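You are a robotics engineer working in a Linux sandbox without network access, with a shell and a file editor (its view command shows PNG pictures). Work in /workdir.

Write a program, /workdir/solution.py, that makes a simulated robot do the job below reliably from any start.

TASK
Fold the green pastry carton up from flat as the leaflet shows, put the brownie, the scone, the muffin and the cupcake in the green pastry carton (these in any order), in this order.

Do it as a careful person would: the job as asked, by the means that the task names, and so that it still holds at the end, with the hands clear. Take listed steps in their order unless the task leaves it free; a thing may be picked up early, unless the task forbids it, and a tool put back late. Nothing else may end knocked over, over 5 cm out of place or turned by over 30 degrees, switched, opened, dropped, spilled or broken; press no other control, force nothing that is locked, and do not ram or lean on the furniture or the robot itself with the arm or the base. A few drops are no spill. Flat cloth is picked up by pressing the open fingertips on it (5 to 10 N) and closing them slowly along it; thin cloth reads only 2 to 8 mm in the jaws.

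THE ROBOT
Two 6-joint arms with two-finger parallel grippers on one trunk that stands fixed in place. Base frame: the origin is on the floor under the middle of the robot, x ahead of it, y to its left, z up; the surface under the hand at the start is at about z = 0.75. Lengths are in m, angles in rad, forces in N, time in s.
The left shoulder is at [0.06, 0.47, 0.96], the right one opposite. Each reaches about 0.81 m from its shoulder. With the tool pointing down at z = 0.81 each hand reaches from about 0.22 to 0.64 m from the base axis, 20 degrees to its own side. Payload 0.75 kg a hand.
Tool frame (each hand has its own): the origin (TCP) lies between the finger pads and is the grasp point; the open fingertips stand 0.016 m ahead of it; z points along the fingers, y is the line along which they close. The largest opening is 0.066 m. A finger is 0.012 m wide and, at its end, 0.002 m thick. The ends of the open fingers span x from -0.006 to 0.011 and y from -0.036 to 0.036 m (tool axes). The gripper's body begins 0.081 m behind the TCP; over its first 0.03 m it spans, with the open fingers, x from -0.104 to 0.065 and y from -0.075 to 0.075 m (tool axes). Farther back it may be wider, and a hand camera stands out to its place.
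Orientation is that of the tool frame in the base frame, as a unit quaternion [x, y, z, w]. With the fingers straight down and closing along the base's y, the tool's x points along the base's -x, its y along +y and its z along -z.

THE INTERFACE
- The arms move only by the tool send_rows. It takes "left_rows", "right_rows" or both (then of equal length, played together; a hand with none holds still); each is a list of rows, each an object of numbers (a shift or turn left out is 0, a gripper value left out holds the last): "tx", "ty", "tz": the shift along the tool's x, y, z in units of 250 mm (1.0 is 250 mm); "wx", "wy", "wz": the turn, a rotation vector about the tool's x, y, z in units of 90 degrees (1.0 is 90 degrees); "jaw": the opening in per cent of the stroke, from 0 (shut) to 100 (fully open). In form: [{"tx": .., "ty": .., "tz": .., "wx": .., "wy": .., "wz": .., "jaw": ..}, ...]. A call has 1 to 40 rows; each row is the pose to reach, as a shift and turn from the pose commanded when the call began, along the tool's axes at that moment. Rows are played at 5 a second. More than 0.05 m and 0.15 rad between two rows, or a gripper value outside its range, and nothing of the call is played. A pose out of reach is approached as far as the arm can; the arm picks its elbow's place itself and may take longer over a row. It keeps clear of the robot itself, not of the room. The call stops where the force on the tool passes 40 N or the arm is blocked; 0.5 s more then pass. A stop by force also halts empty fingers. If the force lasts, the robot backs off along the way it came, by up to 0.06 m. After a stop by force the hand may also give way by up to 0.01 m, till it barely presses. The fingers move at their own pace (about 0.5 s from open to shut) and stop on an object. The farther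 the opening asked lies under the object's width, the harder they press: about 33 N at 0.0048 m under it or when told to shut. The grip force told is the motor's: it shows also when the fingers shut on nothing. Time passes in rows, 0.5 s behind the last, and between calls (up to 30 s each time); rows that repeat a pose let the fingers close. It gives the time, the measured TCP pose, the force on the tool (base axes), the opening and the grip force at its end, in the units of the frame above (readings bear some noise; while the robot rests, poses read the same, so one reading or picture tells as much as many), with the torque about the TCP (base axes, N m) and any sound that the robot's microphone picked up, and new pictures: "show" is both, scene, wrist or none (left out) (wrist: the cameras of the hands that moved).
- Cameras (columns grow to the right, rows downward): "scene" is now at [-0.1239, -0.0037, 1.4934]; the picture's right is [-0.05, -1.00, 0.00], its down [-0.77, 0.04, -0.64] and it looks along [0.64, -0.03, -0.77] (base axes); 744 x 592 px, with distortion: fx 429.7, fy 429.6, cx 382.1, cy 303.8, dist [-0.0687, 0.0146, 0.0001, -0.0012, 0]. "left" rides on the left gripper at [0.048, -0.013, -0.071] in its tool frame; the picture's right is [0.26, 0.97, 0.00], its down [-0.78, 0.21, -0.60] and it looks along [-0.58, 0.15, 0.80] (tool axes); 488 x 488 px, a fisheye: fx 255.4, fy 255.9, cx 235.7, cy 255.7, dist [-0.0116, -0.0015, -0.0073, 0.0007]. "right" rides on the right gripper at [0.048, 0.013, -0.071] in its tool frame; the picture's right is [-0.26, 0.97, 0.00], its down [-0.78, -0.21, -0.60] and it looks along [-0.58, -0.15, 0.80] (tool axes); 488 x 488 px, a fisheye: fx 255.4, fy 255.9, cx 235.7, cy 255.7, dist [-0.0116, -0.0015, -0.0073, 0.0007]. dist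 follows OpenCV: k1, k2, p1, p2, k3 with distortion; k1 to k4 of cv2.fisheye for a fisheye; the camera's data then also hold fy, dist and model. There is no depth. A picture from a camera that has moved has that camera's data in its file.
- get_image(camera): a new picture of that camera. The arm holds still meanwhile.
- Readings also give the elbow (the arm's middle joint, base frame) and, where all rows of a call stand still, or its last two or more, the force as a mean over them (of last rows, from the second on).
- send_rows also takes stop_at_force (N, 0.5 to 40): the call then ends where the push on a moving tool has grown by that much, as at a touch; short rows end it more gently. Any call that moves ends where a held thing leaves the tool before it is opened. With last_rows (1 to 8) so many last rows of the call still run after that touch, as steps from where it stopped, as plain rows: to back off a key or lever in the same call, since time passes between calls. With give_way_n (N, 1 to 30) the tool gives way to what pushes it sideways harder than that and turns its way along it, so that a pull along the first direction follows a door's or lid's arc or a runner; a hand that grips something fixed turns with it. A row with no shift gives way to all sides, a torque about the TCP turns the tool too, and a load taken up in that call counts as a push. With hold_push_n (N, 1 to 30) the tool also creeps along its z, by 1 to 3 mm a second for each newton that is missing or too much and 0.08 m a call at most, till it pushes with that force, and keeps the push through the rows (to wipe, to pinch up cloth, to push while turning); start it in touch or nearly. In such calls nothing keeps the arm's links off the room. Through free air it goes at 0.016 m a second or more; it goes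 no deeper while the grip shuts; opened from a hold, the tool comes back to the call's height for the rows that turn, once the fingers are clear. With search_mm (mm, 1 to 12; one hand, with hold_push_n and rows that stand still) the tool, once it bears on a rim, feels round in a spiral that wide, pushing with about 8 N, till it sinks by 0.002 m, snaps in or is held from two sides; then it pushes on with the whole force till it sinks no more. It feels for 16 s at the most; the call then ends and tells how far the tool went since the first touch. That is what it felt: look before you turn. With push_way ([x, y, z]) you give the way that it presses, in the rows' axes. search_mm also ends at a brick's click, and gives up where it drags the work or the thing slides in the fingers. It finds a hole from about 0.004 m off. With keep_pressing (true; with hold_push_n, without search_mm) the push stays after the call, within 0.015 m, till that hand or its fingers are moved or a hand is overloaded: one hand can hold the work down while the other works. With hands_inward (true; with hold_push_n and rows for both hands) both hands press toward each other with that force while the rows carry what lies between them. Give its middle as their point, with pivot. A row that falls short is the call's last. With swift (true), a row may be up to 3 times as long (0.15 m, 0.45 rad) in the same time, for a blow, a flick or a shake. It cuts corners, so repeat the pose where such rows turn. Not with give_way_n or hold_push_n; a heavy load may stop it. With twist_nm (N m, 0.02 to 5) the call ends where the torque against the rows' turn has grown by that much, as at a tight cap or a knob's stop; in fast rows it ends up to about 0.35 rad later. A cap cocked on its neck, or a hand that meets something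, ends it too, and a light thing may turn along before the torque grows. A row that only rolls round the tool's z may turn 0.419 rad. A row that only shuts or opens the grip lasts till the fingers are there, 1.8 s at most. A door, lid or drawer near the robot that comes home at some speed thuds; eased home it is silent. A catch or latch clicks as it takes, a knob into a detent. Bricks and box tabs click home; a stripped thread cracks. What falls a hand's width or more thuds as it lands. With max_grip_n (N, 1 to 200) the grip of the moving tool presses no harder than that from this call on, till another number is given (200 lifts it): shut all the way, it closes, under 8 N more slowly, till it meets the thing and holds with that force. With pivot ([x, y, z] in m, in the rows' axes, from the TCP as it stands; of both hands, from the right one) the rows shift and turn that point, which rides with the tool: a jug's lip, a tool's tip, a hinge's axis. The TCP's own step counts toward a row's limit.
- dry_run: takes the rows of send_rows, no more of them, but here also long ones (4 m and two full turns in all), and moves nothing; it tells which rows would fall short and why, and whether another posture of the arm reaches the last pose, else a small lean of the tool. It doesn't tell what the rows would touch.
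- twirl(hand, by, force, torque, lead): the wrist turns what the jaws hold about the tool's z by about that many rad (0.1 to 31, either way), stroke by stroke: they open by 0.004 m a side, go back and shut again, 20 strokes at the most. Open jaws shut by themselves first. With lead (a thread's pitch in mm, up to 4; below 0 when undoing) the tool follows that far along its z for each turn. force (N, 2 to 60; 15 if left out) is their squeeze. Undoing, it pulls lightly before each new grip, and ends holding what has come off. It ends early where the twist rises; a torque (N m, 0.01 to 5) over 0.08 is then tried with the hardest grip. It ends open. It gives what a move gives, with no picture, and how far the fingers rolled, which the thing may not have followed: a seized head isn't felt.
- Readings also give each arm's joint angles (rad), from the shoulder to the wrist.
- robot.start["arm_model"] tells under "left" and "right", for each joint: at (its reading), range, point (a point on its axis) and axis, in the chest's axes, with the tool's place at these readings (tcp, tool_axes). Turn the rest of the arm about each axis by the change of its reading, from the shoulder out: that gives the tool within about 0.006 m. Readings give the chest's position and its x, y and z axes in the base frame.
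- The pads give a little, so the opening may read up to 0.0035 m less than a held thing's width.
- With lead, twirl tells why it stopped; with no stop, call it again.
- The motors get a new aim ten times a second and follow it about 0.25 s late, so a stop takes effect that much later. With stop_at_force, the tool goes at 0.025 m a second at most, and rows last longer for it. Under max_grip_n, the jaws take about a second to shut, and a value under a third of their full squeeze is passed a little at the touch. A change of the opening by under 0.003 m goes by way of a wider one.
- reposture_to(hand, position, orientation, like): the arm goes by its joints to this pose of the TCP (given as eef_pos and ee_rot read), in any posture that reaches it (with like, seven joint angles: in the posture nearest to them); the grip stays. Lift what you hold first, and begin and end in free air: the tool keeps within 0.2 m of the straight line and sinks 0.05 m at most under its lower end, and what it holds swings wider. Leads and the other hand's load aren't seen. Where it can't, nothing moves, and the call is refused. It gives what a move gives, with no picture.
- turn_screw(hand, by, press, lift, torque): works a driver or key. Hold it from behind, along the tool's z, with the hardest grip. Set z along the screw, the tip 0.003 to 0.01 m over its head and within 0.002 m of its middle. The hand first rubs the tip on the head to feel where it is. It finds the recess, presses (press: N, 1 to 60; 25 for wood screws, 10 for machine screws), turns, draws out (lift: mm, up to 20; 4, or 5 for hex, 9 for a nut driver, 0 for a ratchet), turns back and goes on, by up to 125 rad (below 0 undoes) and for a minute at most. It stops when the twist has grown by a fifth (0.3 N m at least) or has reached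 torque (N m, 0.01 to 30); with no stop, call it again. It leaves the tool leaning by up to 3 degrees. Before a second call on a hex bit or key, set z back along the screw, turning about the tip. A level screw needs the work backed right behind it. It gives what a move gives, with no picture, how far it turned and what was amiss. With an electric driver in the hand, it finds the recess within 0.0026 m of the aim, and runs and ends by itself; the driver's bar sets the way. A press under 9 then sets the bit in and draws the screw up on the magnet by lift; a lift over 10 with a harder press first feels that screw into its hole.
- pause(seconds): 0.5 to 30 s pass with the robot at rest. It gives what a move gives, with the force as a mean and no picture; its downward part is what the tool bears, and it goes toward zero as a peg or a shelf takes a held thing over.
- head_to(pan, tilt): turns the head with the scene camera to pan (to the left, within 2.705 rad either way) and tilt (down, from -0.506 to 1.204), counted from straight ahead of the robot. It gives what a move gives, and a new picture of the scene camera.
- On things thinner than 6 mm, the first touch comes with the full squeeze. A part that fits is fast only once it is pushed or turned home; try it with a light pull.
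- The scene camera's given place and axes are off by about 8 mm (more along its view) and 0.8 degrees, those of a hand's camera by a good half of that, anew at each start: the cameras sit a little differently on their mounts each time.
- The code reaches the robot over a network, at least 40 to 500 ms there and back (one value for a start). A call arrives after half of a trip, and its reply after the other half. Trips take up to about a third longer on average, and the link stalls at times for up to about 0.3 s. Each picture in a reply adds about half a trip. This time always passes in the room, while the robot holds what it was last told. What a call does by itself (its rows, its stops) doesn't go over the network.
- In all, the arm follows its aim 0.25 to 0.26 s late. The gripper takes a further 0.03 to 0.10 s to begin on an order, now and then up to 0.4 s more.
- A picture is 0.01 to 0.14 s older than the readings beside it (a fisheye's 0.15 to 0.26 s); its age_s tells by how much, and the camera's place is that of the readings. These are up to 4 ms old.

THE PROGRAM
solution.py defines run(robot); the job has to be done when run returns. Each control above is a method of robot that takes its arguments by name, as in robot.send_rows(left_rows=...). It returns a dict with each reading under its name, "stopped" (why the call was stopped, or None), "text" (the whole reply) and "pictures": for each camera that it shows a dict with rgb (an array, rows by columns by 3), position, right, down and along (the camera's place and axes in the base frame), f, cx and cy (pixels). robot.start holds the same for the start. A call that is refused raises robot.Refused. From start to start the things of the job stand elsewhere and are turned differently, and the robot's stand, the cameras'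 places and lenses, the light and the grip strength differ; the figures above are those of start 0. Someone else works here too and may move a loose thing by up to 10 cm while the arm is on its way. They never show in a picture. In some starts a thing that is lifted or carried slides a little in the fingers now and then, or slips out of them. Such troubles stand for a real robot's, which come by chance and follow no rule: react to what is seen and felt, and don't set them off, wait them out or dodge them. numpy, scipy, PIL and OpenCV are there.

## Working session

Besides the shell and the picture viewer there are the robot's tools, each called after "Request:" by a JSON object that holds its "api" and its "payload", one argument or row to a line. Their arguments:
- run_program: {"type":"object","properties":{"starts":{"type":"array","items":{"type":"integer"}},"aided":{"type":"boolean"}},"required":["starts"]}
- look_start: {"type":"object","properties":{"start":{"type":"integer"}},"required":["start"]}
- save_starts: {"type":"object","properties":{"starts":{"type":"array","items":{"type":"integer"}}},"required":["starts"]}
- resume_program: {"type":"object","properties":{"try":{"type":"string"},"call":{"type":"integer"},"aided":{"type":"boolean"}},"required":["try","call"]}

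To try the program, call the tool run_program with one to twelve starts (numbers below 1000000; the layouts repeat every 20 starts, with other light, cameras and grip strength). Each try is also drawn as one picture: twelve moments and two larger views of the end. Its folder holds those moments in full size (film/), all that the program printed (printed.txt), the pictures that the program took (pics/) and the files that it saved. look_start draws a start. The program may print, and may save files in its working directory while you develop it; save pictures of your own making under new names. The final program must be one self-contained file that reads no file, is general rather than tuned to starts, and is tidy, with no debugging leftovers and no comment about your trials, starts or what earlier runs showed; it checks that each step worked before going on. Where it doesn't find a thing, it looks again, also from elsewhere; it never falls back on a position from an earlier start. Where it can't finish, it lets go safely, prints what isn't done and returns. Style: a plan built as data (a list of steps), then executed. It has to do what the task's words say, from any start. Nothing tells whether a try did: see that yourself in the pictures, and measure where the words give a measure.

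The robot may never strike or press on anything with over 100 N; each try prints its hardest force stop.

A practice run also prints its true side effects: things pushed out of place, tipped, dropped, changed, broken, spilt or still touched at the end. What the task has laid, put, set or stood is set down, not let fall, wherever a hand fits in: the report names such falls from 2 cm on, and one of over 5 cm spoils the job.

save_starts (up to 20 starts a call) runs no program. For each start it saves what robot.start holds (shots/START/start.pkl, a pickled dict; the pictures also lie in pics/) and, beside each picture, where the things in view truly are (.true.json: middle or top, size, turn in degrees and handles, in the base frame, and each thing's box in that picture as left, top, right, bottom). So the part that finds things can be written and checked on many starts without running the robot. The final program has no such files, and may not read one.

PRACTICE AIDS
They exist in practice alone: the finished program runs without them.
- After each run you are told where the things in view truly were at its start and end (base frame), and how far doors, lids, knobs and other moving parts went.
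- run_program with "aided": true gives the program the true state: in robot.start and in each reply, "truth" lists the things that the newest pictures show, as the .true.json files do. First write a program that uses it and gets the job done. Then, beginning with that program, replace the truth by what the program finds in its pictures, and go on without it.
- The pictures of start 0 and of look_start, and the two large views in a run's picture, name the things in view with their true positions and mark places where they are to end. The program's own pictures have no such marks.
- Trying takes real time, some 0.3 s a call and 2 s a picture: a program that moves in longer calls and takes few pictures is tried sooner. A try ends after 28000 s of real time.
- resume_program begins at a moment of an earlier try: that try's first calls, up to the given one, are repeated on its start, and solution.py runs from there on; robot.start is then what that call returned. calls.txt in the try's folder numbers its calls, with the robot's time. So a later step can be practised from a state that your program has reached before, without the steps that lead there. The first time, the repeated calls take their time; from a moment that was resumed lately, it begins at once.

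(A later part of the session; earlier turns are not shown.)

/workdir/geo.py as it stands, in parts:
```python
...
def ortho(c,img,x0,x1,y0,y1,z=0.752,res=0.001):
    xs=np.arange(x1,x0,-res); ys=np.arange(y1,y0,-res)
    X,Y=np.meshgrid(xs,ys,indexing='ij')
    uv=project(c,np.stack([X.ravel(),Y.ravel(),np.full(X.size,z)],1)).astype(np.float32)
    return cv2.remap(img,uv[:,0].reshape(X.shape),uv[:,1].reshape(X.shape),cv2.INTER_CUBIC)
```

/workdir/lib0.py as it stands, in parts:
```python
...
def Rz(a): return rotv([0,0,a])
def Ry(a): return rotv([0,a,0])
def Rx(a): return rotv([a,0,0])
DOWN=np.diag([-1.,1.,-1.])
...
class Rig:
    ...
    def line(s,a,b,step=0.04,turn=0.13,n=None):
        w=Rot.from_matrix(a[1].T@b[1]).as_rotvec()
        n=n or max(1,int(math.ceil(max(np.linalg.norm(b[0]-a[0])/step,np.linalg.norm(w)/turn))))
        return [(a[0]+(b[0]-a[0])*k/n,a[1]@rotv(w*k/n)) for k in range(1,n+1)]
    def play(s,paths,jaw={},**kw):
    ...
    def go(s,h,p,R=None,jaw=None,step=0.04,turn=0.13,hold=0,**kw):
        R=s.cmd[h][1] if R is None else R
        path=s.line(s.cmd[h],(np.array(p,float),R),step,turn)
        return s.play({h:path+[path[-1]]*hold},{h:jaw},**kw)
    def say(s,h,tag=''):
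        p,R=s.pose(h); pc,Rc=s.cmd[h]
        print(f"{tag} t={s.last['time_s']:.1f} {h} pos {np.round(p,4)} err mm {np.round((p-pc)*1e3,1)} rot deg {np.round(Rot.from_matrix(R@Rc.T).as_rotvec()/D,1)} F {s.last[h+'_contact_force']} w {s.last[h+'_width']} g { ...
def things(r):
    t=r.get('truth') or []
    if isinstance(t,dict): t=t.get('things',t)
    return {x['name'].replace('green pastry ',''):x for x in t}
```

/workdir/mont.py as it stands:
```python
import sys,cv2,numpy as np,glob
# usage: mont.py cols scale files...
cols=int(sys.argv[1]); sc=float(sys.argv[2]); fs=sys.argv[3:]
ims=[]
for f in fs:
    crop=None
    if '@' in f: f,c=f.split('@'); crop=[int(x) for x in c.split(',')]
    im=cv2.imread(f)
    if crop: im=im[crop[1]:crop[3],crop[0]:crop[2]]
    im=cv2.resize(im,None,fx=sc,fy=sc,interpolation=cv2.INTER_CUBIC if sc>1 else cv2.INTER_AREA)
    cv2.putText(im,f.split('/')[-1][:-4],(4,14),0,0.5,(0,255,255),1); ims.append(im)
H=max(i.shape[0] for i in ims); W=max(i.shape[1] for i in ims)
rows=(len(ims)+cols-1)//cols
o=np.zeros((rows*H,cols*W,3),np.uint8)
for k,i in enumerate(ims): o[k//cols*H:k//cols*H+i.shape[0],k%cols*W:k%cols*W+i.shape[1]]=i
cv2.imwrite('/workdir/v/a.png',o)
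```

View /workdir/v/a.png

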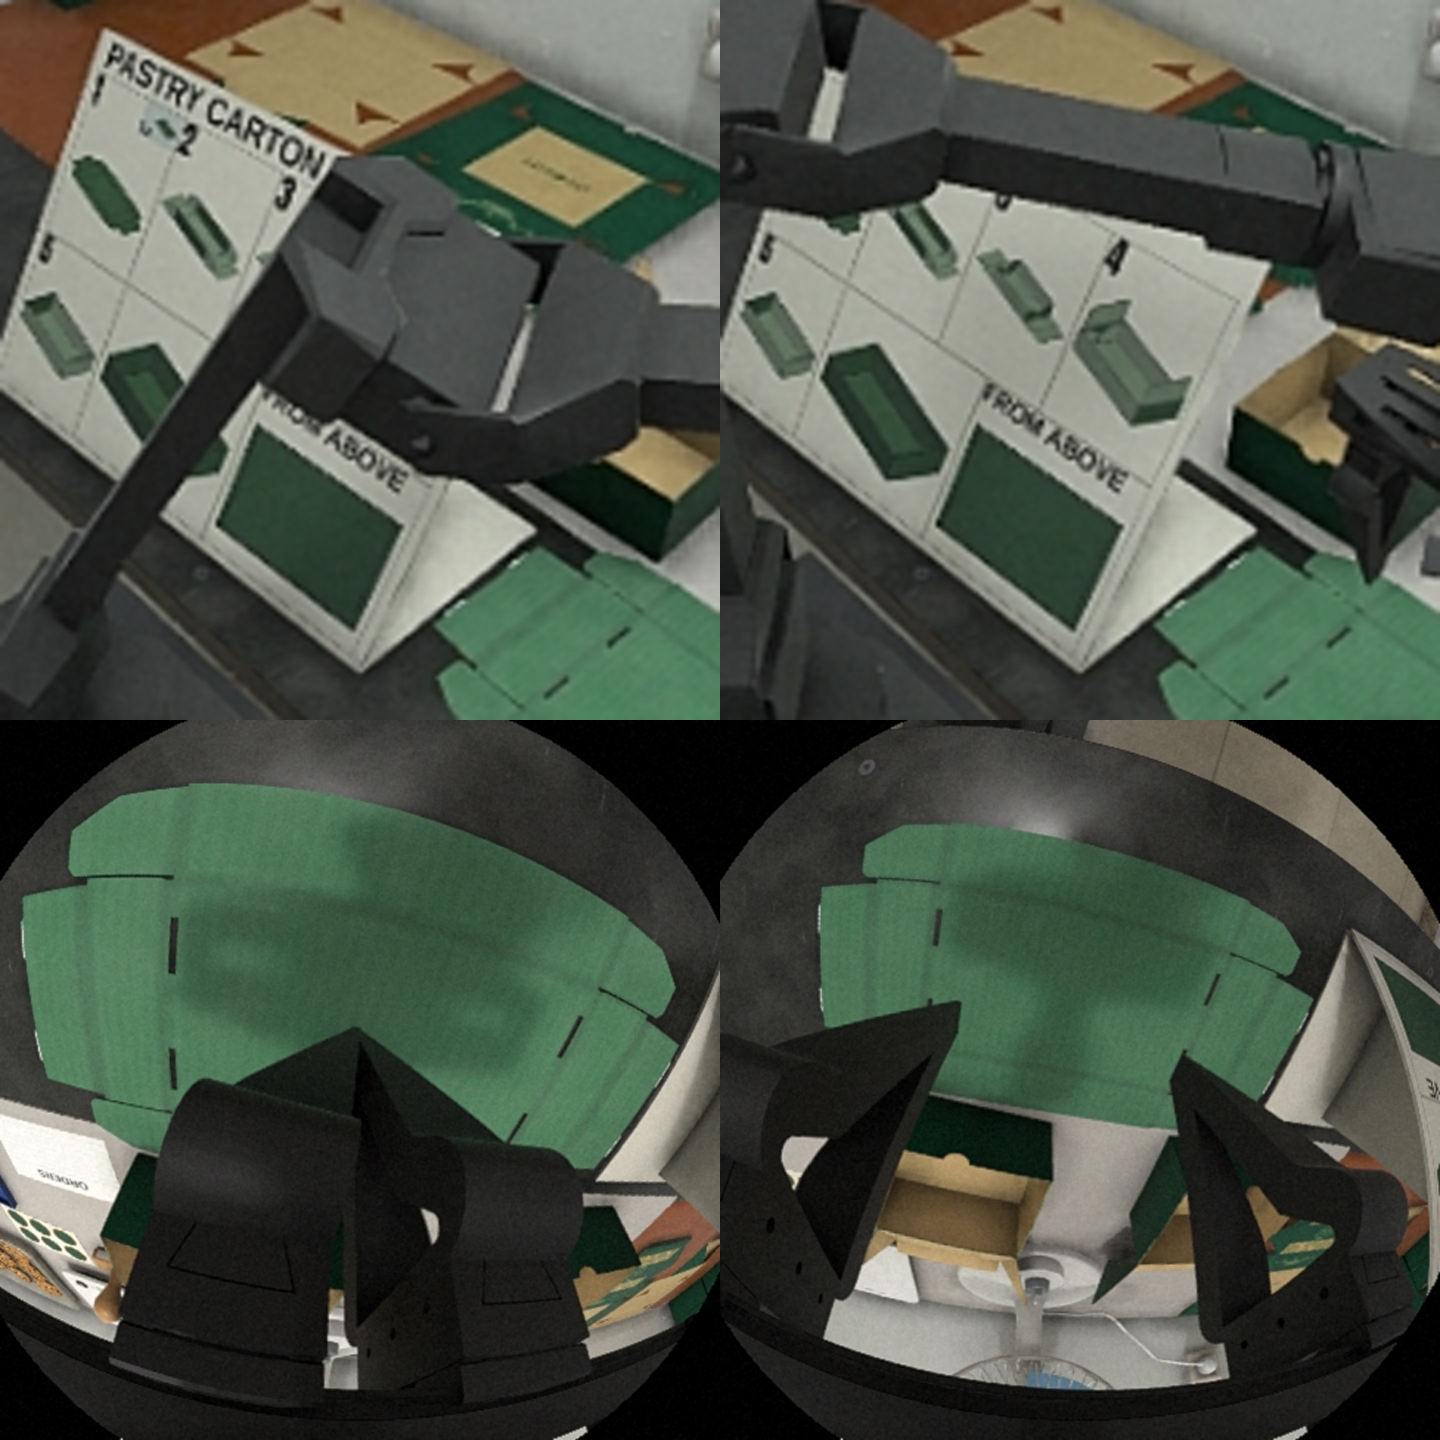

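```bash
cd /workdir; rm v/a.png; python3 -c "
import cv2,numpy as np
a=[cv2.imread(f'runs/003_start8/pics/00{i}_left.png')[::-1,::-1][188:488,60:428] for i in (5,6,7)]
a.append(cv2.imread('runs/003_start8/pics/011_scene.png')[180:480,200:568])
a=[cv2.resize(x,None,fx=2,fy=2,interpolation=cv2.INTER_CUBIC) for x in a]
cv2.imwrite('v/a.png',np.vstack([np.hstack(a[:2]),np.hstack(a[2:])]))"
```

```text
(no output)
```

View /workdir/v/a.png

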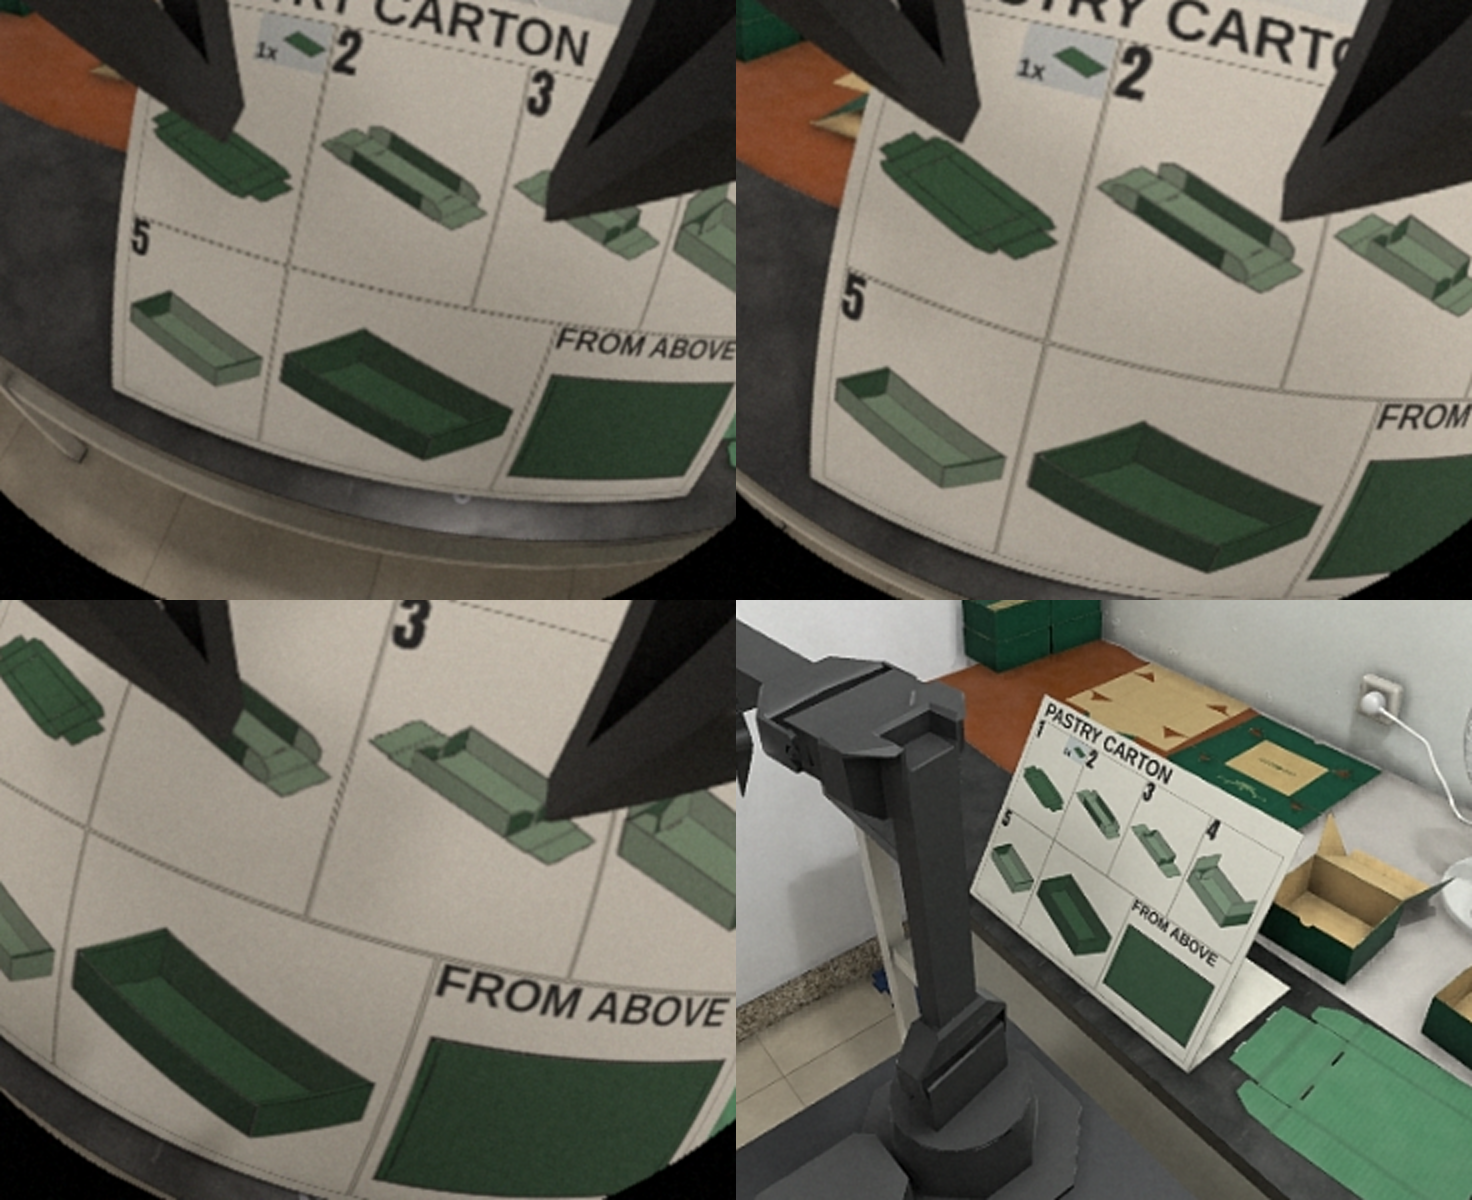

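```bash
cd /workdir
cat > e1.py <<'EOF'
import pickle
def run(robot):
    g=Rig(robot); T=things(robot.start); c=np.array(T['carton']['centre']); psi=(T['carton']['yaw']+90)*D
    log=[]
    def shot(h):
        g.play({h:[g.cmd[h]]*2},show='wrist'); log.append((h,g.last)); g.say(h)
    g.go('right',[0.35,-0.35,1.05],DOWN)
    P=lambda u,v,z: np.array([c[0],c[1],0.752])+Rz(psi)@np.array([u,v,z])
    for h,sg in (('left',1),('right',-1)):
        g.go(h,P(0,0,0.25),Rz(psi)@DOWN)
        for (u,v,z,yaw,pit,rol,jaw) in [(0.06,0,0.2,0,0,0,100),(0.06,0,0.12,0,0,0,100),(0.03,-0.1,0.07,0,0,0,100),(0.03,0.05,0.07,0,0,0,0),(0,0,0.1,0,20,0,0),(0,0,0.1,0,-20,0,50),(0,0,0.1,-90*sg,0,0,100),(0,0,0.1,-90*sg,0,30*sg,100),(0,0,0.1,0,0,-30*sg,100),(0,0,0.1,60*sg,0,0,100),(0.06,0,0.12,0,0,0,100)]:
            g.go(h,P(u,v,z),Rz(psi)@Rx(rol*D)@Ry(pit*D)@Rz(yaw*D)@DOWN,jaw=jaw); shot(h)
        g.go(h,P(0,0,0.3),DOWN)
        g.go(h,[0.35,0.42*sg,1.12],DOWN)
    robot.head_to(pan=0,tilt=0.6)
    for yaw,jaw in ((0,100),(0,0),(90,0),(-60,100)):
        g.go('right',[0.22,-0.03,1.2],Ry(34*D)@Rz(yaw*D)@DOWN,jaw=jaw,hold=4,show='scene'); log.append(('scene',g.last))
    pickle.dump((T,robot.start['arm_model'],log),open('log.pkl','wb'))
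EOF
cat geo.py lib0.py e1.py > solution.py
```

```text
(no output)
```

Request:
{"api": "run_program", "payload": {
  "starts": [12],
  "aided": true
}}

```text
start 12: the program ran to its end; ended at 121 s after 56 calls; force stops 0; side effects: none; picture: runs/004_start12/film.png
truly, at the start (base frame, m): green pastry carton middle [0.384, 0.145, 0.751], turned -85.0 degrees; brownie middle [0.436, -0.225, 0.767], turned -79.0 degrees; green pastry carton inside top [0.388, 0.146, 0.752], turned -85.0 degrees; scone middle [0.347, -0.241, 0.77], turned -69.0 degrees; muffin middle [0.331, -0.153, 0.776], turned -64.0 degrees; cupcake middle [0.419, -0.136, 0.78], turned -74.0 degrees; green pastry carton front wall middle [0.303, 0.138, 0.751], turned to 0.0 degrees (shut 90.0, open 0.0); steel platter middle [0.383, -0.189, 0.755], turned -79.0 degrees; green pastry carton right front ear middle [0.316, 0.014, 0.751], turned to 0.0 degrees (shut 90.0, open 0.0); green pastry carton right outer wall middle [0.396, 0.024, 0.751], turned to 0.0 degrees (shut 90.0, open 0.0); green pastry carton right wall top middle [0.398, 0.001, 0.751], turned to 0.0 degrees (shut 90.0, open 0.0); green pastry carton back wall middle [0.466, 0.153, 0.751], turned to -0.0 degrees (shut 90.0, open 0.0); green pastry carton right inner wall middle [0.4, -0.022, 0.751], turned to 0.0 degrees (shut 90.0, open 0.0); green pastry carton right back ear middle [0.476, 0.029, 0.751], turned to 0.0 degrees (shut 90.0, open 0.0); green pastry carton left front ear middle [0.292, 0.262, 0.751], turned to 0.0 degrees (shut 90.0, open 0.0); green pastry carton left outer wall middle [0.373, 0.267, 0.751], turned to 0.0 degrees (shut 90.0, open 0.0)
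truly, at the end (base frame, m): green pastry carton middle [0.384, 0.145, 0.751], turned -85.0 degrees; brownie middle [0.436, -0.225, 0.767], turned -79.0 degrees; green pastry carton inside top [0.388, 0.146, 0.752], turned -85.0 degrees; scone middle [0.347, -0.241, 0.77], turned -69.0 degrees; muffin middle [0.331, -0.153, 0.776], turned -64.0 degrees; cupcake middle [0.419, -0.136, 0.78], turned -74.0 degrees; pastry carton leaflet middle [0.359, 0.636, 0.883], turned -90.0 degrees; green pastry carton left inner wall middle [0.369, 0.313, 0.751], turned to 0.0 degrees (shut 90.0, open 0.0); green pastry carton left wall top middle [0.371, 0.29, 0.751], turned to 0.0 degrees (shut 90.0, open 0.0); green pastry carton left outer wall middle [0.373, 0.267, 0.751], turned to 0.0 degrees (shut 90.0, open 0.0); green pastry carton left front ear middle [0.292, 0.262, 0.751], turned to 0.0 degrees (shut 90.0, open 0.0); green pastry carton left back ear middle [0.453, 0.277, 0.751], turned to 0.0 degrees (shut 90.0, open 0.0); open cake box middle [0.574, 0.41, 0.784], turned -87.0 degrees
truly, parts that move: green pastry carton front wall turns from 90 (shut) to 0 (open) degrees: 0 at the start, 0 to 0 on the way, 0 at the end; green pastry carton right front ear turns from 90 (shut) to 0 (open) degrees: 0 at the start, 0 to 0 on the way, 0 at the end; green pastry carton right outer wall turns from 90 (shut) to 0 (open) degrees: 0 at the start, 0 to 0 on the way, 0 at the end; green pastry carton right wall top turns from 90 (shut) to 0 (open) degrees: 0 at the start, 0 to 0 on the way, 0 at the end; green pastry carton back wall turns from 90 (shut) to 0 (open) degrees: -0 at the start, -0 to -0 on the way, -0 at the end; green pastry carton right inner wall turns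 from 90 (shut) to 0 (open) degrees: 0 at the start, 0 to 0 on the way, 0 at the end; green pastry carton right back ear turns from 90 (shut) to 0 (open) degrees: 0 at the start, 0 to 0 on the way, 0 at the end; green pastry carton left front ear turns from 90 (shut) to 0 (open) degrees: 0 at the start, 0 to 0 on the way, 0 at the end
 1.1 3.6] rot deg [-0.1  0.2 -0.2] F [-10.7, 12.8, 0.1] w 0.066 g 0.0
 t=15.6 left pos [0.4087 0.1971 0.819 ] err mm [-0.8 -0.3 -3. ] rot deg [0.1 0.5 0. ] F [9.0, -7.7, -3.1] w 0.0 g 15.6
 t=18.8 left pos [0.3851 0.1489 0.8543] err mm [1.1 3.9 2.3] rot deg [-0.3 -0.2  0.4] F [-9.6, 7.6, 0.8] w 0.0 g 15.4
 t=22.9 left pos [0.386  0.1447 0.8479] err mm [ 2.  -0.3 -4.1] rot deg [0.2 0.3 0.2] F [8.0, -8.7, -2.8] w 0.0329 g 0.1
 t=28.5 left pos [0.3811 0.1436 0.8538] err mm [-2.9 -1.4  1.8] rot deg [-0.4 -0.1  0.2] F [-8.7, 8.0, 0.1] w 0.066 g 0.0
 t=32.1 left pos [0.3845 0.1457 0.853 ] err mm [0.5 0.7 1. ] rot deg [-0.4 -0.2  0.3] F [-7.8, 10.9, 0.6] w 0.066 g 0.0
 t=37.7 left pos [0.3824 0.1414 0.8479] err mm [-1.6 -3.6 -4.1] rot deg [-0.2  0.5 -0.3] F [6.7, -5.8, -3.3] w 0.066 g 0.0
 t=42.0 left pos [0.384  0.147  0.8539] err mm [0.  2.  1.9] rot deg [-0.2 -0.3  0.3] F [-6.3, 7.2, 1.0] w 0.066 g 0.2
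 t=46.4 left pos [0.4394 0.1486 0.8733] err mm [-4.4 -1.6  1.3] rot deg [-0.5  0.2  0.2] F [-10.2, 7.2, 0.8] w 0.066 g 0.1
 t=56.6 right pos [ 0.378  -0.0212  1.0133] err mm [ -65.8 -171.4   61.3] rot deg [-0.1 -0.2 -1.4] F [-5.1, -5.8, -0.6] w 0.066 g 0.0
 t=59.7 right pos [ 0.377  -0.0231  0.9174] err mm [ -66.8 -173.3   45.4] rot deg [-1.5  0.7 -1.4] F [-1.1, 0.0, -4.5] w 0.066 g 0.1
 t=62.9 right pos [ 0.3536 -0.1217  0.876 ] err mm [ -69.  -169.7   54. ] rot deg [-0.5  0.1 -1.6] F [7.0, 9.9, -2.8] w 0.066 g 0.1
 t=66.3 right pos [0.3476 0.0261 0.8807] err mm [ -61.9 -171.3   58.7] rot deg [-0.3 -0.4 -1.3] F [-9.2, -17.3, -0.5] w 0.0 g 16.1
 t=69.4 right pos [ 0.3206 -0.0232  0.9   ] err mm [ -63.4 -168.2   48. ] rot deg [-1.   0.  -1.6] F [11.1, 16.7, 0.4] w 0.0 g 15.7
 t=73.2 right pos [ 0.3217 -0.0258  0.9017] err mm [ -62.3 -170.8   49.7] rot deg [-1.  -0.2 -1.7] F [7.0, 12.3, -1.4] w 0.0329 g 0.1
 t=79.2 right pos [ 0.3184 -0.0256  0.9104] err mm [ -65.6 -170.6   58.4] rot deg [-0.5 -0.3 -1.5] F [-7.8, -12.4, -1.4] w 0.066 g 0.0
 t=82.9 right pos [ 0.3233 -0.0258  0.9098] err mm [ -60.7 -170.8   57.8] rot deg [ 3.9 -0.4 -2.1] F [1.0, 4.6, 1.7] w 0.066 g 0.1
 t=88.4 right pos [ 0.319  -0.0259  0.903 ] err mm [ -65.  -170.9   51. ] rot deg [ 3.1 -0.1 -1.1] F [6.5, 8.6, -2.9] w 0.066 g 0.1
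 t=92.8 right pos [ 0.3209 -0.0287  0.9102] err mm [ -63.1 -173.7   58.2] rot deg [ 3.6 -0.2 -1.5] F [-6.4, -10.7, -0.7] w 0.066 g 0.1
 t=97.2 right pos [ 0.3772 -0.024   0.9305] err mm [ -66.6 -174.2   58.5] rot deg [ 3.6 -0.1 -1.8] F [-10.3, -12.8, -2.1] w 0.066 g 0.1
```

```bash
cd /workdir; R=runs/004_start12; ls $R; python3 -c "
import pickle
T,am,log=pickle.load(open('$R/log.pkl','rb'))
print(log[11][1]['text'][-700:]); print(log[-1][1]['text'][-500:])
"; sed -n 24,32p $R/calls.txt; ls $R/pics | grep scene.png; python3 mont.py 2 1.0 $(ls $R/pics/*scene.png | tail -4)
```

```text
calls.txt
film
film.png
log.pkl
pics
printed.txt
solution.py
, -0.06, 0.13]
left_width: 0.066
left_gripper_force: 0.2
left_joint angles: [0.152, -0.195, 0.0, 1.599, 0.019, 1.742, 0.159]
left_elbow: [0.06, 0.4699, 1.2661]
right_eef_pos: [0.378, -0.0212, 1.0133]
right_ee_rot: [-0.031, 1.0, -0.001, 0.002]
right_contact_force: [-5.1, -5.8, -0.6]
right_mean force: [-5.41, -6.18, -1.17]
right_moment: [0.03, 0.02, -0.09]
right_width: 0.066
right_gripper_force: 0.0
right_joint angles: [0.956, 0.899, 0.0, 0.286, -0.003, 1.955, 0.892]
right_elbow: [0.217, -0.2479, 1.1]
right joints allow a turn about the tool's z of: [2.094, -3.84]
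chest position: [-0.0001, 0.0, 0.9599]
chest axes: [[1.0, 0.0, 0.0], [0.0, 1.0, 0.0], [0.0, 0.0, 1.0]]
head pan, tilt: [0.0, 0.953]
96]
right_ee_rot: [0.502, 0.856, -0.021, -0.119]
right_contact_force: [2.1, -1.3, 3.7]
right_mean force: [2.84, -0.59, 3.22]
right_moment: [0.02, 0.09, 0.1]
right_width: 0.066
right_gripper_force: 0.0
right_joint angles: [-0.016, -0.426, 0.0, 1.6, 0.101, 2.194, 1.093]
right_elbow: [-0.0099, -0.469, 1.258]
right joints allow a turn about the tool's z of: [1.92, -4.014]
chest position: [-0.0001, 0.0, 0.9599]
chest axes: [[1.0, 0.0, 0.0], [0.0, 1.0, 0.0], [0.0, 0.0, 1.0]]
head pan, tilt: [0.0, 0.6]
24 46.4 s send_rows
25 48.6 s send_rows
26 51.1 s send_rows
27 54.0 s send_rows
28 55.2 s send_rows
29 56.6 s send_rows
30 58.4 s send_rows
31 59.7 s send_rows
32 61.5 s send_rows
000_scene.png
069_scene.png
070_scene.png
071_scene.png
072_scene.png
073_scene.png
```

View /workdir/v/a.png

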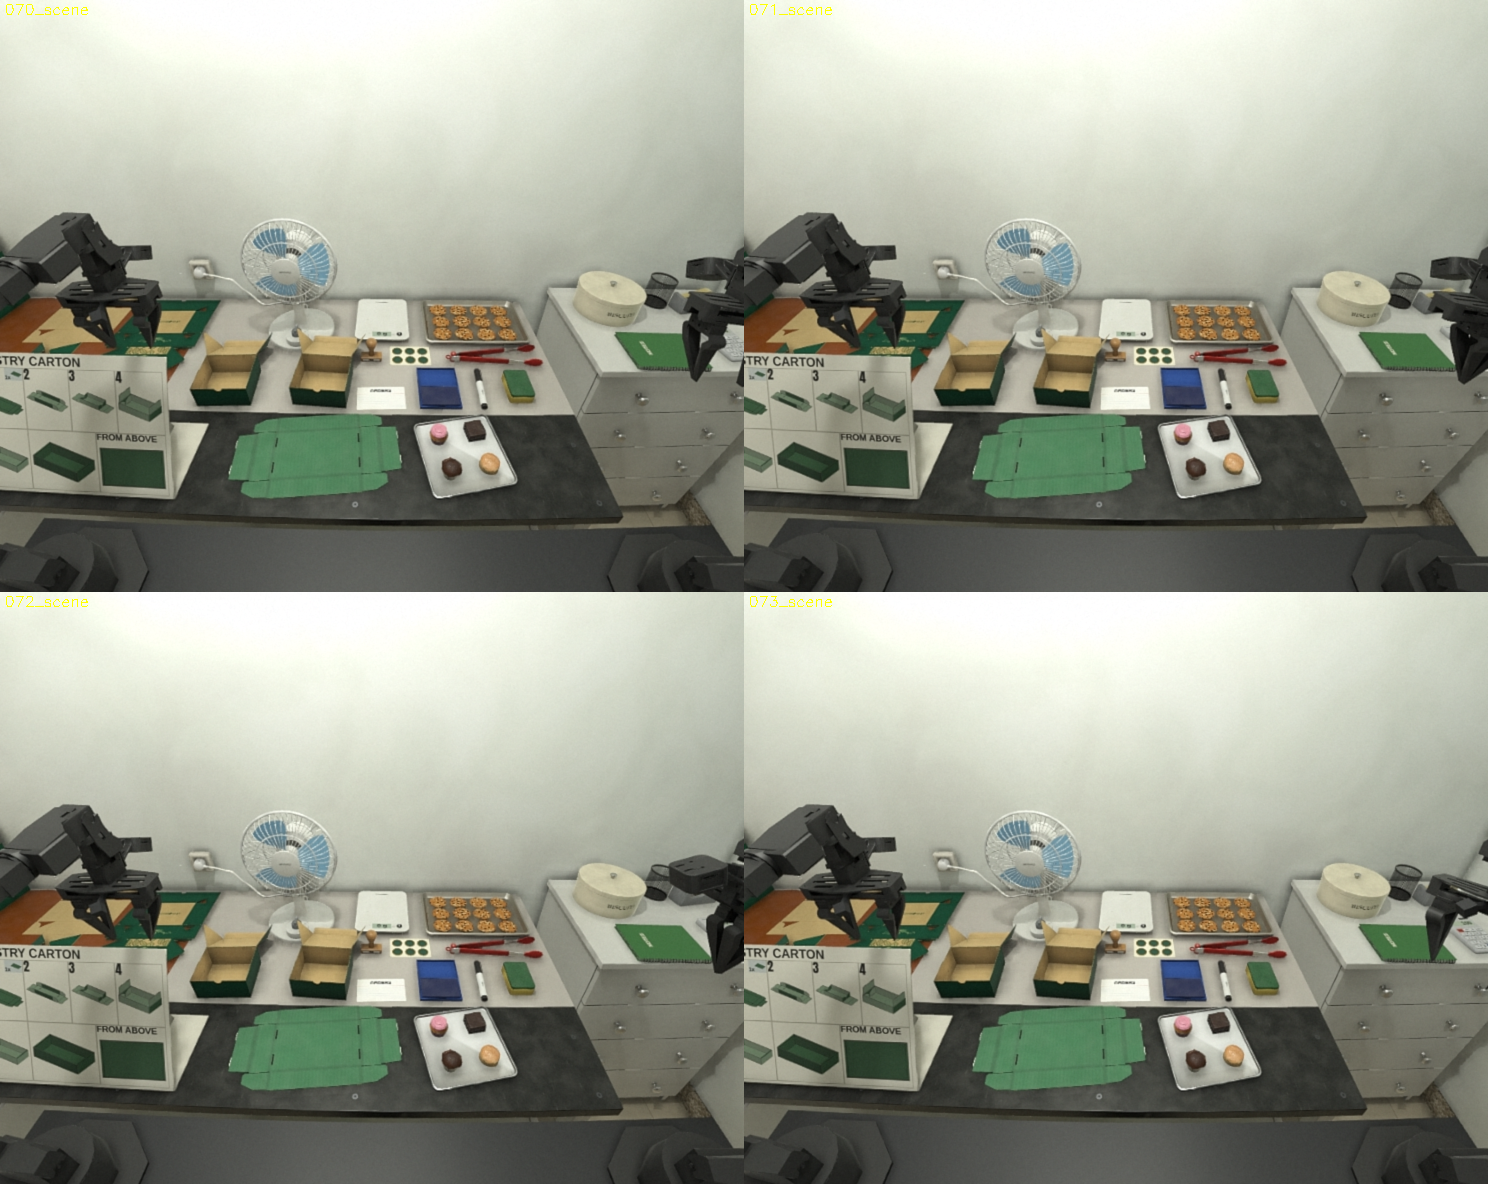

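```bash
cd /workdir; cat > kin.py <<'EOF'
import math
def rotv(v): return Rot.from_rotvec(v).as_matrix()
def Rz(a): c,s=math.cos(a),math.sin(a); return np.array([[c,-s,0],[s,c,0],[0,0,1.]])
def Ry(a): c,s=math.cos(a),math.sin(a); return np.array([[c,0,s],[0,1.,0],[-s,0,c]])
def Rx(a): c,s=math.cos(a),math.sin(a); return np.array([[1.,0,0],[0,c,-s],[0,s,c]])
D=math.pi/180
DOWN=np.diag([-1.,1.,-1.])
R0=Ry(-math.pi/2)@DOWN
SIDE={'left':1,'right':-1}
UPPER=math.hypot(0.06,0.3); KINK=math.atan2(0.06,0.3); FORE=0.3; HAND=0.2
def shoulder(h): return np.array([0.06,0.47*SIDE[h],0.96])
def joints(h,reading):
    m=-SIDE[h]; q=reading; return np.array([m*q[0],q[1],q[3],m*q[4],q[5],m*q[6]])
def fk(h,q,full=False):
    A=Rz(q[0]); B=A@Ry(q[1]); e=shoulder(h)+B@[0.06,0,0.3]
    C=B@Ry(q[2]-math.pi/2); w=e+C@[FORE,0,0]; E=C@Rx(q[3]); F=E@Ry(q[4]); G=F@Rx(q[5]); p=w+G@[HAND,0,0]
    if full:
        return p,G@R0,[shoulder(h),shoulder(h),e,w,w,w],[np.array([0,0,1.]),A[:,1],A[:,1],C[:,0],E[:,1],F[:,0]]
    return p,G@R0
def ik(h,p,R):
    w=p-HAND*R[:,2]-shoulder(h); r=math.hypot(w[0],w[1]); d=np.linalg.norm(w)
    if d>UPPER+FORE-1e-4: return None
    q1=math.atan2(w[1],w[0])
    q2=math.atan2(r,w[2])-math.acos((UPPER**2+d*d-FORE**2)/(2*UPPER*d))-KINK
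    q3=math.pi-math.acos((UPPER**2+FORE**2-d*d)/(2*UPPER*FORE))+KINK
    M=(Rz(q1)@Ry(q2+q3-math.pi/2)).T@R@R0.T
    q5=math.acos(np.clip(M[0,0],-1,1)); q4=math.atan2(M[1,0],-M[2,0]); q6=math.atan2(M[0,1],M[0,2])
    return np.array([q1,q2,q3,q4,q5,q6])
EOF
cat > t1.py <<'EOF'
exec(open('geo.py').read()); exec(open('kin.py').read())
import pickle
T,am,log=pickle.load(open('runs/004_start12/log.pkl','rb'))
for h,r in log[:22:3]:
    q=joints(h,r[h+'_joint angles']); p,R=fk(h,q); Rm=Rot.from_quat(r[h+'_ee_rot']).as_matrix()
    print(h,np.round((p-r[h+'_eef_pos'])*1e3,1),np.round(Rot.from_matrix(R@Rm.T).as_rotvec()/D,2),np.round(ik(h,p,R)-q,3))
    c=r['pictures'][h]; print('   cam',np.round(Rm.T@(c['position']-np.array(r[h+'_eef_pos'])),4),np.round(Rm.T@c['along'],3))
c=log[1][1]['pictures']['left']
o=[]
for k in (0,1,6):
    c=log[k][1]['pictures']['left']; o.append(ortho(c,c['rgb'][...,::-1].copy(),0.25,0.52,-0.08,0.37,res=0.0005))
cv2.imwrite('v/a.png',np.vstack(o))
EOF
python3 t1.py
```

```text
left [ 0.2 -0.3  0.1] [-0.04  0.02 -0.02] [ 0. -0.  0.  0.  0. -0.]
   cam [ 0.0484 -0.0125 -0.0708] [-0.576  0.152  0.803]
left [ 0.8 -0.3  0. ] [-0.16 -0.02 -0.  ] [ 0.  0.  0.  0. -0.  0.]
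   cam [ 0.0483 -0.0121 -0.0706] [-0.577  0.152  0.803]
left [ 0.3  0.2 -0.4] [ 0.1  -0.05  0.01] [-0.  0.  0. -0.  0. -0.]
   cam [ 0.0484 -0.0134 -0.0707] [-0.576  0.154  0.803]
left [ 0.1 -0.7 -0.5] [-0.11  0.09  0.01] [ 0.  0.  0. -0.  0.  0.]
   cam [ 0.0479 -0.0122 -0.0709] [-0.576  0.153  0.803]
right [ 0.2  0.4 -0.5] [ 0.04  0.08 -0.06] [ 0. -0.  0. -0.  0. -0.]
   cam [ 0.0489  0.0129 -0.0711] [-0.576 -0.154  0.803]
right [-0.1  0.4 -0.3] [ 0.05  0.05 -0.12] [ 0.  0. -0. -0. -0.  0.]
   cam [ 0.0491  0.0131 -0.0706] [-0.576 -0.154  0.803]
right [ 0.2 -0.2 -0.5] [-0.13  0.07  0.06] [ 0. -0.  0.  0. -0.  0.]
   cam [ 0.0478  0.0135 -0.071 ] [-0.576 -0.152  0.803]
right [ 0.4  0.3 -0.3] [ 0.03  0.12 -0.04] [-0.  0. -0.  0.  0. -0.]
   cam [ 0.0487  0.013  -0.0713] [-0.576 -0.153  0.803]
```

View /workdir/v/a.png

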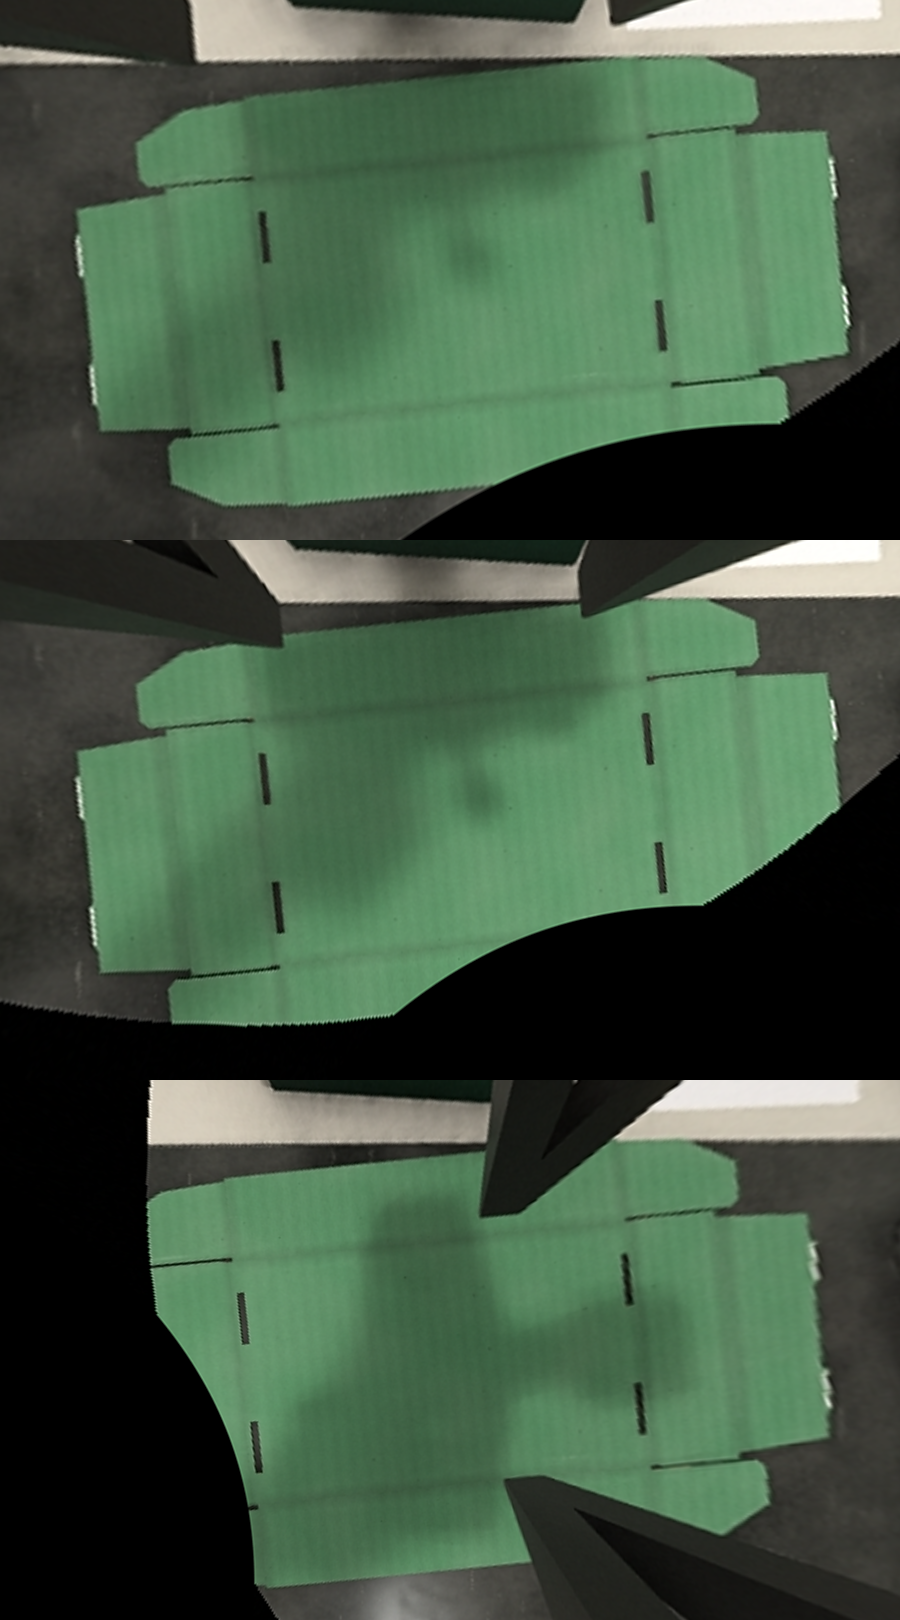

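```bash
cd /workdir; cat > t2.py <<'EOF'
exec(open('geo.py').read()); exec(open('kin.py').read())
import json,glob,collections
acc=collections.defaultdict(list)
for i in range(20):
    T={x['name'].replace('green pastry ',''):x for x in json.load(open(f'shots/{i}/pics/000_scene.true.json'))['things']}
    c=np.array(T['carton']['centre'])
    d=np.array(T['carton right wall top']['centre'])-c if 'carton right wall top' in T else None
    psi=(T['carton']['yaw']+90)*D
    for n,x in T.items():
        if n.startswith('carton ') and 'pivot' in x:
            for k in ('centre','pivot'): acc[n+' '+k].append(Rz(-psi)@(np.array(x[k])-c))
            if 'handles' in x: acc[n+' handle'].append(Rz(-psi)@(np.array(x['handles'][0])-c))
for k,v in sorted(acc.items()): print(k,len(v),np.round(np.mean(v,0)*1e3,1))
EOF
python3 t2.py
cat > t3.py <<'EOF'
exec(open('geo.py').read()); exec(open('kin.py').read())
import pickle
T,am,log=pickle.load(open('runs/004_start12/log.pkl','rb'))
c=dict(log[0][1]['pictures']['left'])
# camera into carton frame by clicked slot ends
px=np.array([[262,212],[267,263],[276,340],[281,391],[645,171],[650,222],[658,300],[663,351]],float)
W=np.stack([0.52-px[:,1]*0.0005,0.37-px[:,0]*0.0005],1); m=W.mean(0); d=W[:4].mean(0)-W[4:].mean(0); psi=math.atan2(d[1],d[0])-math.pi/2
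print(m,psi/D,np.round((W-m)@Rz(psi)[:2,:2]*1e3,1))
for k in ('right','down','along'): c[k]=Rz(-psi)@c[k]
c['position']=Rz(-psi)@(c['position']-[m[0],m[1],0])
o=ortho(c,c['rgb'][...,::-1].copy(),0.0,0.115,-0.2,-0.06,res=0.000125)
for u in range(0,115,10): cv2.line(o,(0,int((115-u)*8)),(30,int((115-u)*8)),(0,255,255)); cv2.putText(o,str(u),(32,int((115-u)*8)),0,0.5,(0,255,255))
for v in range(60,200,10): cv2.line(o,(int((v-60)*8),0),(int((v-60)*8),30),(0,255,255)); cv2.putText(o,str(v),(int((v-60)*8),42),0,0.5,(0,255,255))
cv2.imwrite('v/a.png',o)
EOF
python3 t3.py
```

```text
carton back wall centre 17 [82.2 -0.1  0. ]
carton back wall pivot 17 [61.1 -0.2  0. ]
carton front wall centre 20 [-82.   -0.1   0. ]
carton front wall pivot 20 [-60.9   0.1   0. ]
carton left back ear centre 1 [ 80.8 124.5   0. ]
carton left back ear handle 1 [ 76.4 147.6   0. ]
carton left back ear pivot 1 [82.3 97.9  0. ]
carton left front ear centre 8 [-80.1 125.    0. ]
carton left front ear handle 8 [-76.2 147.7   0. ]
carton left front ear pivot 8 [-82.2  98.7   0. ]
carton left inner wall centre 1 [  0.2 168.1   0. ]
carton left inner wall handle 1 [  0.8 180.7   0. ]
carton left inner wall pivot 1 [  0.9 147.5   0. ]
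carton left outer wall centre 10 [  0.5 121.9   0. ]
carton left outer wall pivot 10 [  0.4 100.6   0. ]
carton left wall top centre 3 [  0.2 145.1   0. ]
carton left wall top pivot 3 [ -0.  142.7   0. ]
carton right back ear centre 18 [  80.5 -125.     0. ]
carton right back ear handle 18 [  76.4 -147.6    0. ]
carton right back ear pivot 18 [ 82.4 -98.7   0. ]
carton right front ear centre 18 [ -80.5 -124.6    0. ]
carton right front ear handle 18 [ -76.6 -147.3    0. ]
carton right front ear pivot 18 [-82.6 -98.3   0. ]
carton right inner wall centre 18 [-1.000e-01 -1.681e+02  0.000e+00]
carton right inner wall handle 18 [-1.00e-01 -1.81e+02  0.00e+00]
carton right inner wall pivot 18 [  -0.  -147.6    0. ]
carton right outer wall centre 19 [-1.000e-01 -1.221e+02  0.000e+00]
carton right outer wall pivot 19 [-1.000e-01 -1.008e+02  0.000e+00]
carton right wall top centre 19 [   0.  -145.4    0. ]
carton right wall top pivot 19 [  -0.2 -143.     0. ]
[0.379375 0.138625] 6.044092162241128 [[ 45.   96.2]
 [ 19.4  96.4]
 [-19.4  95.9]
 [-45.   96.1]
 [ 45.2 -96.4]
 [ 19.6 -96.2]
 [-19.6 -96.1]
 [-45.2 -95.9]]
```

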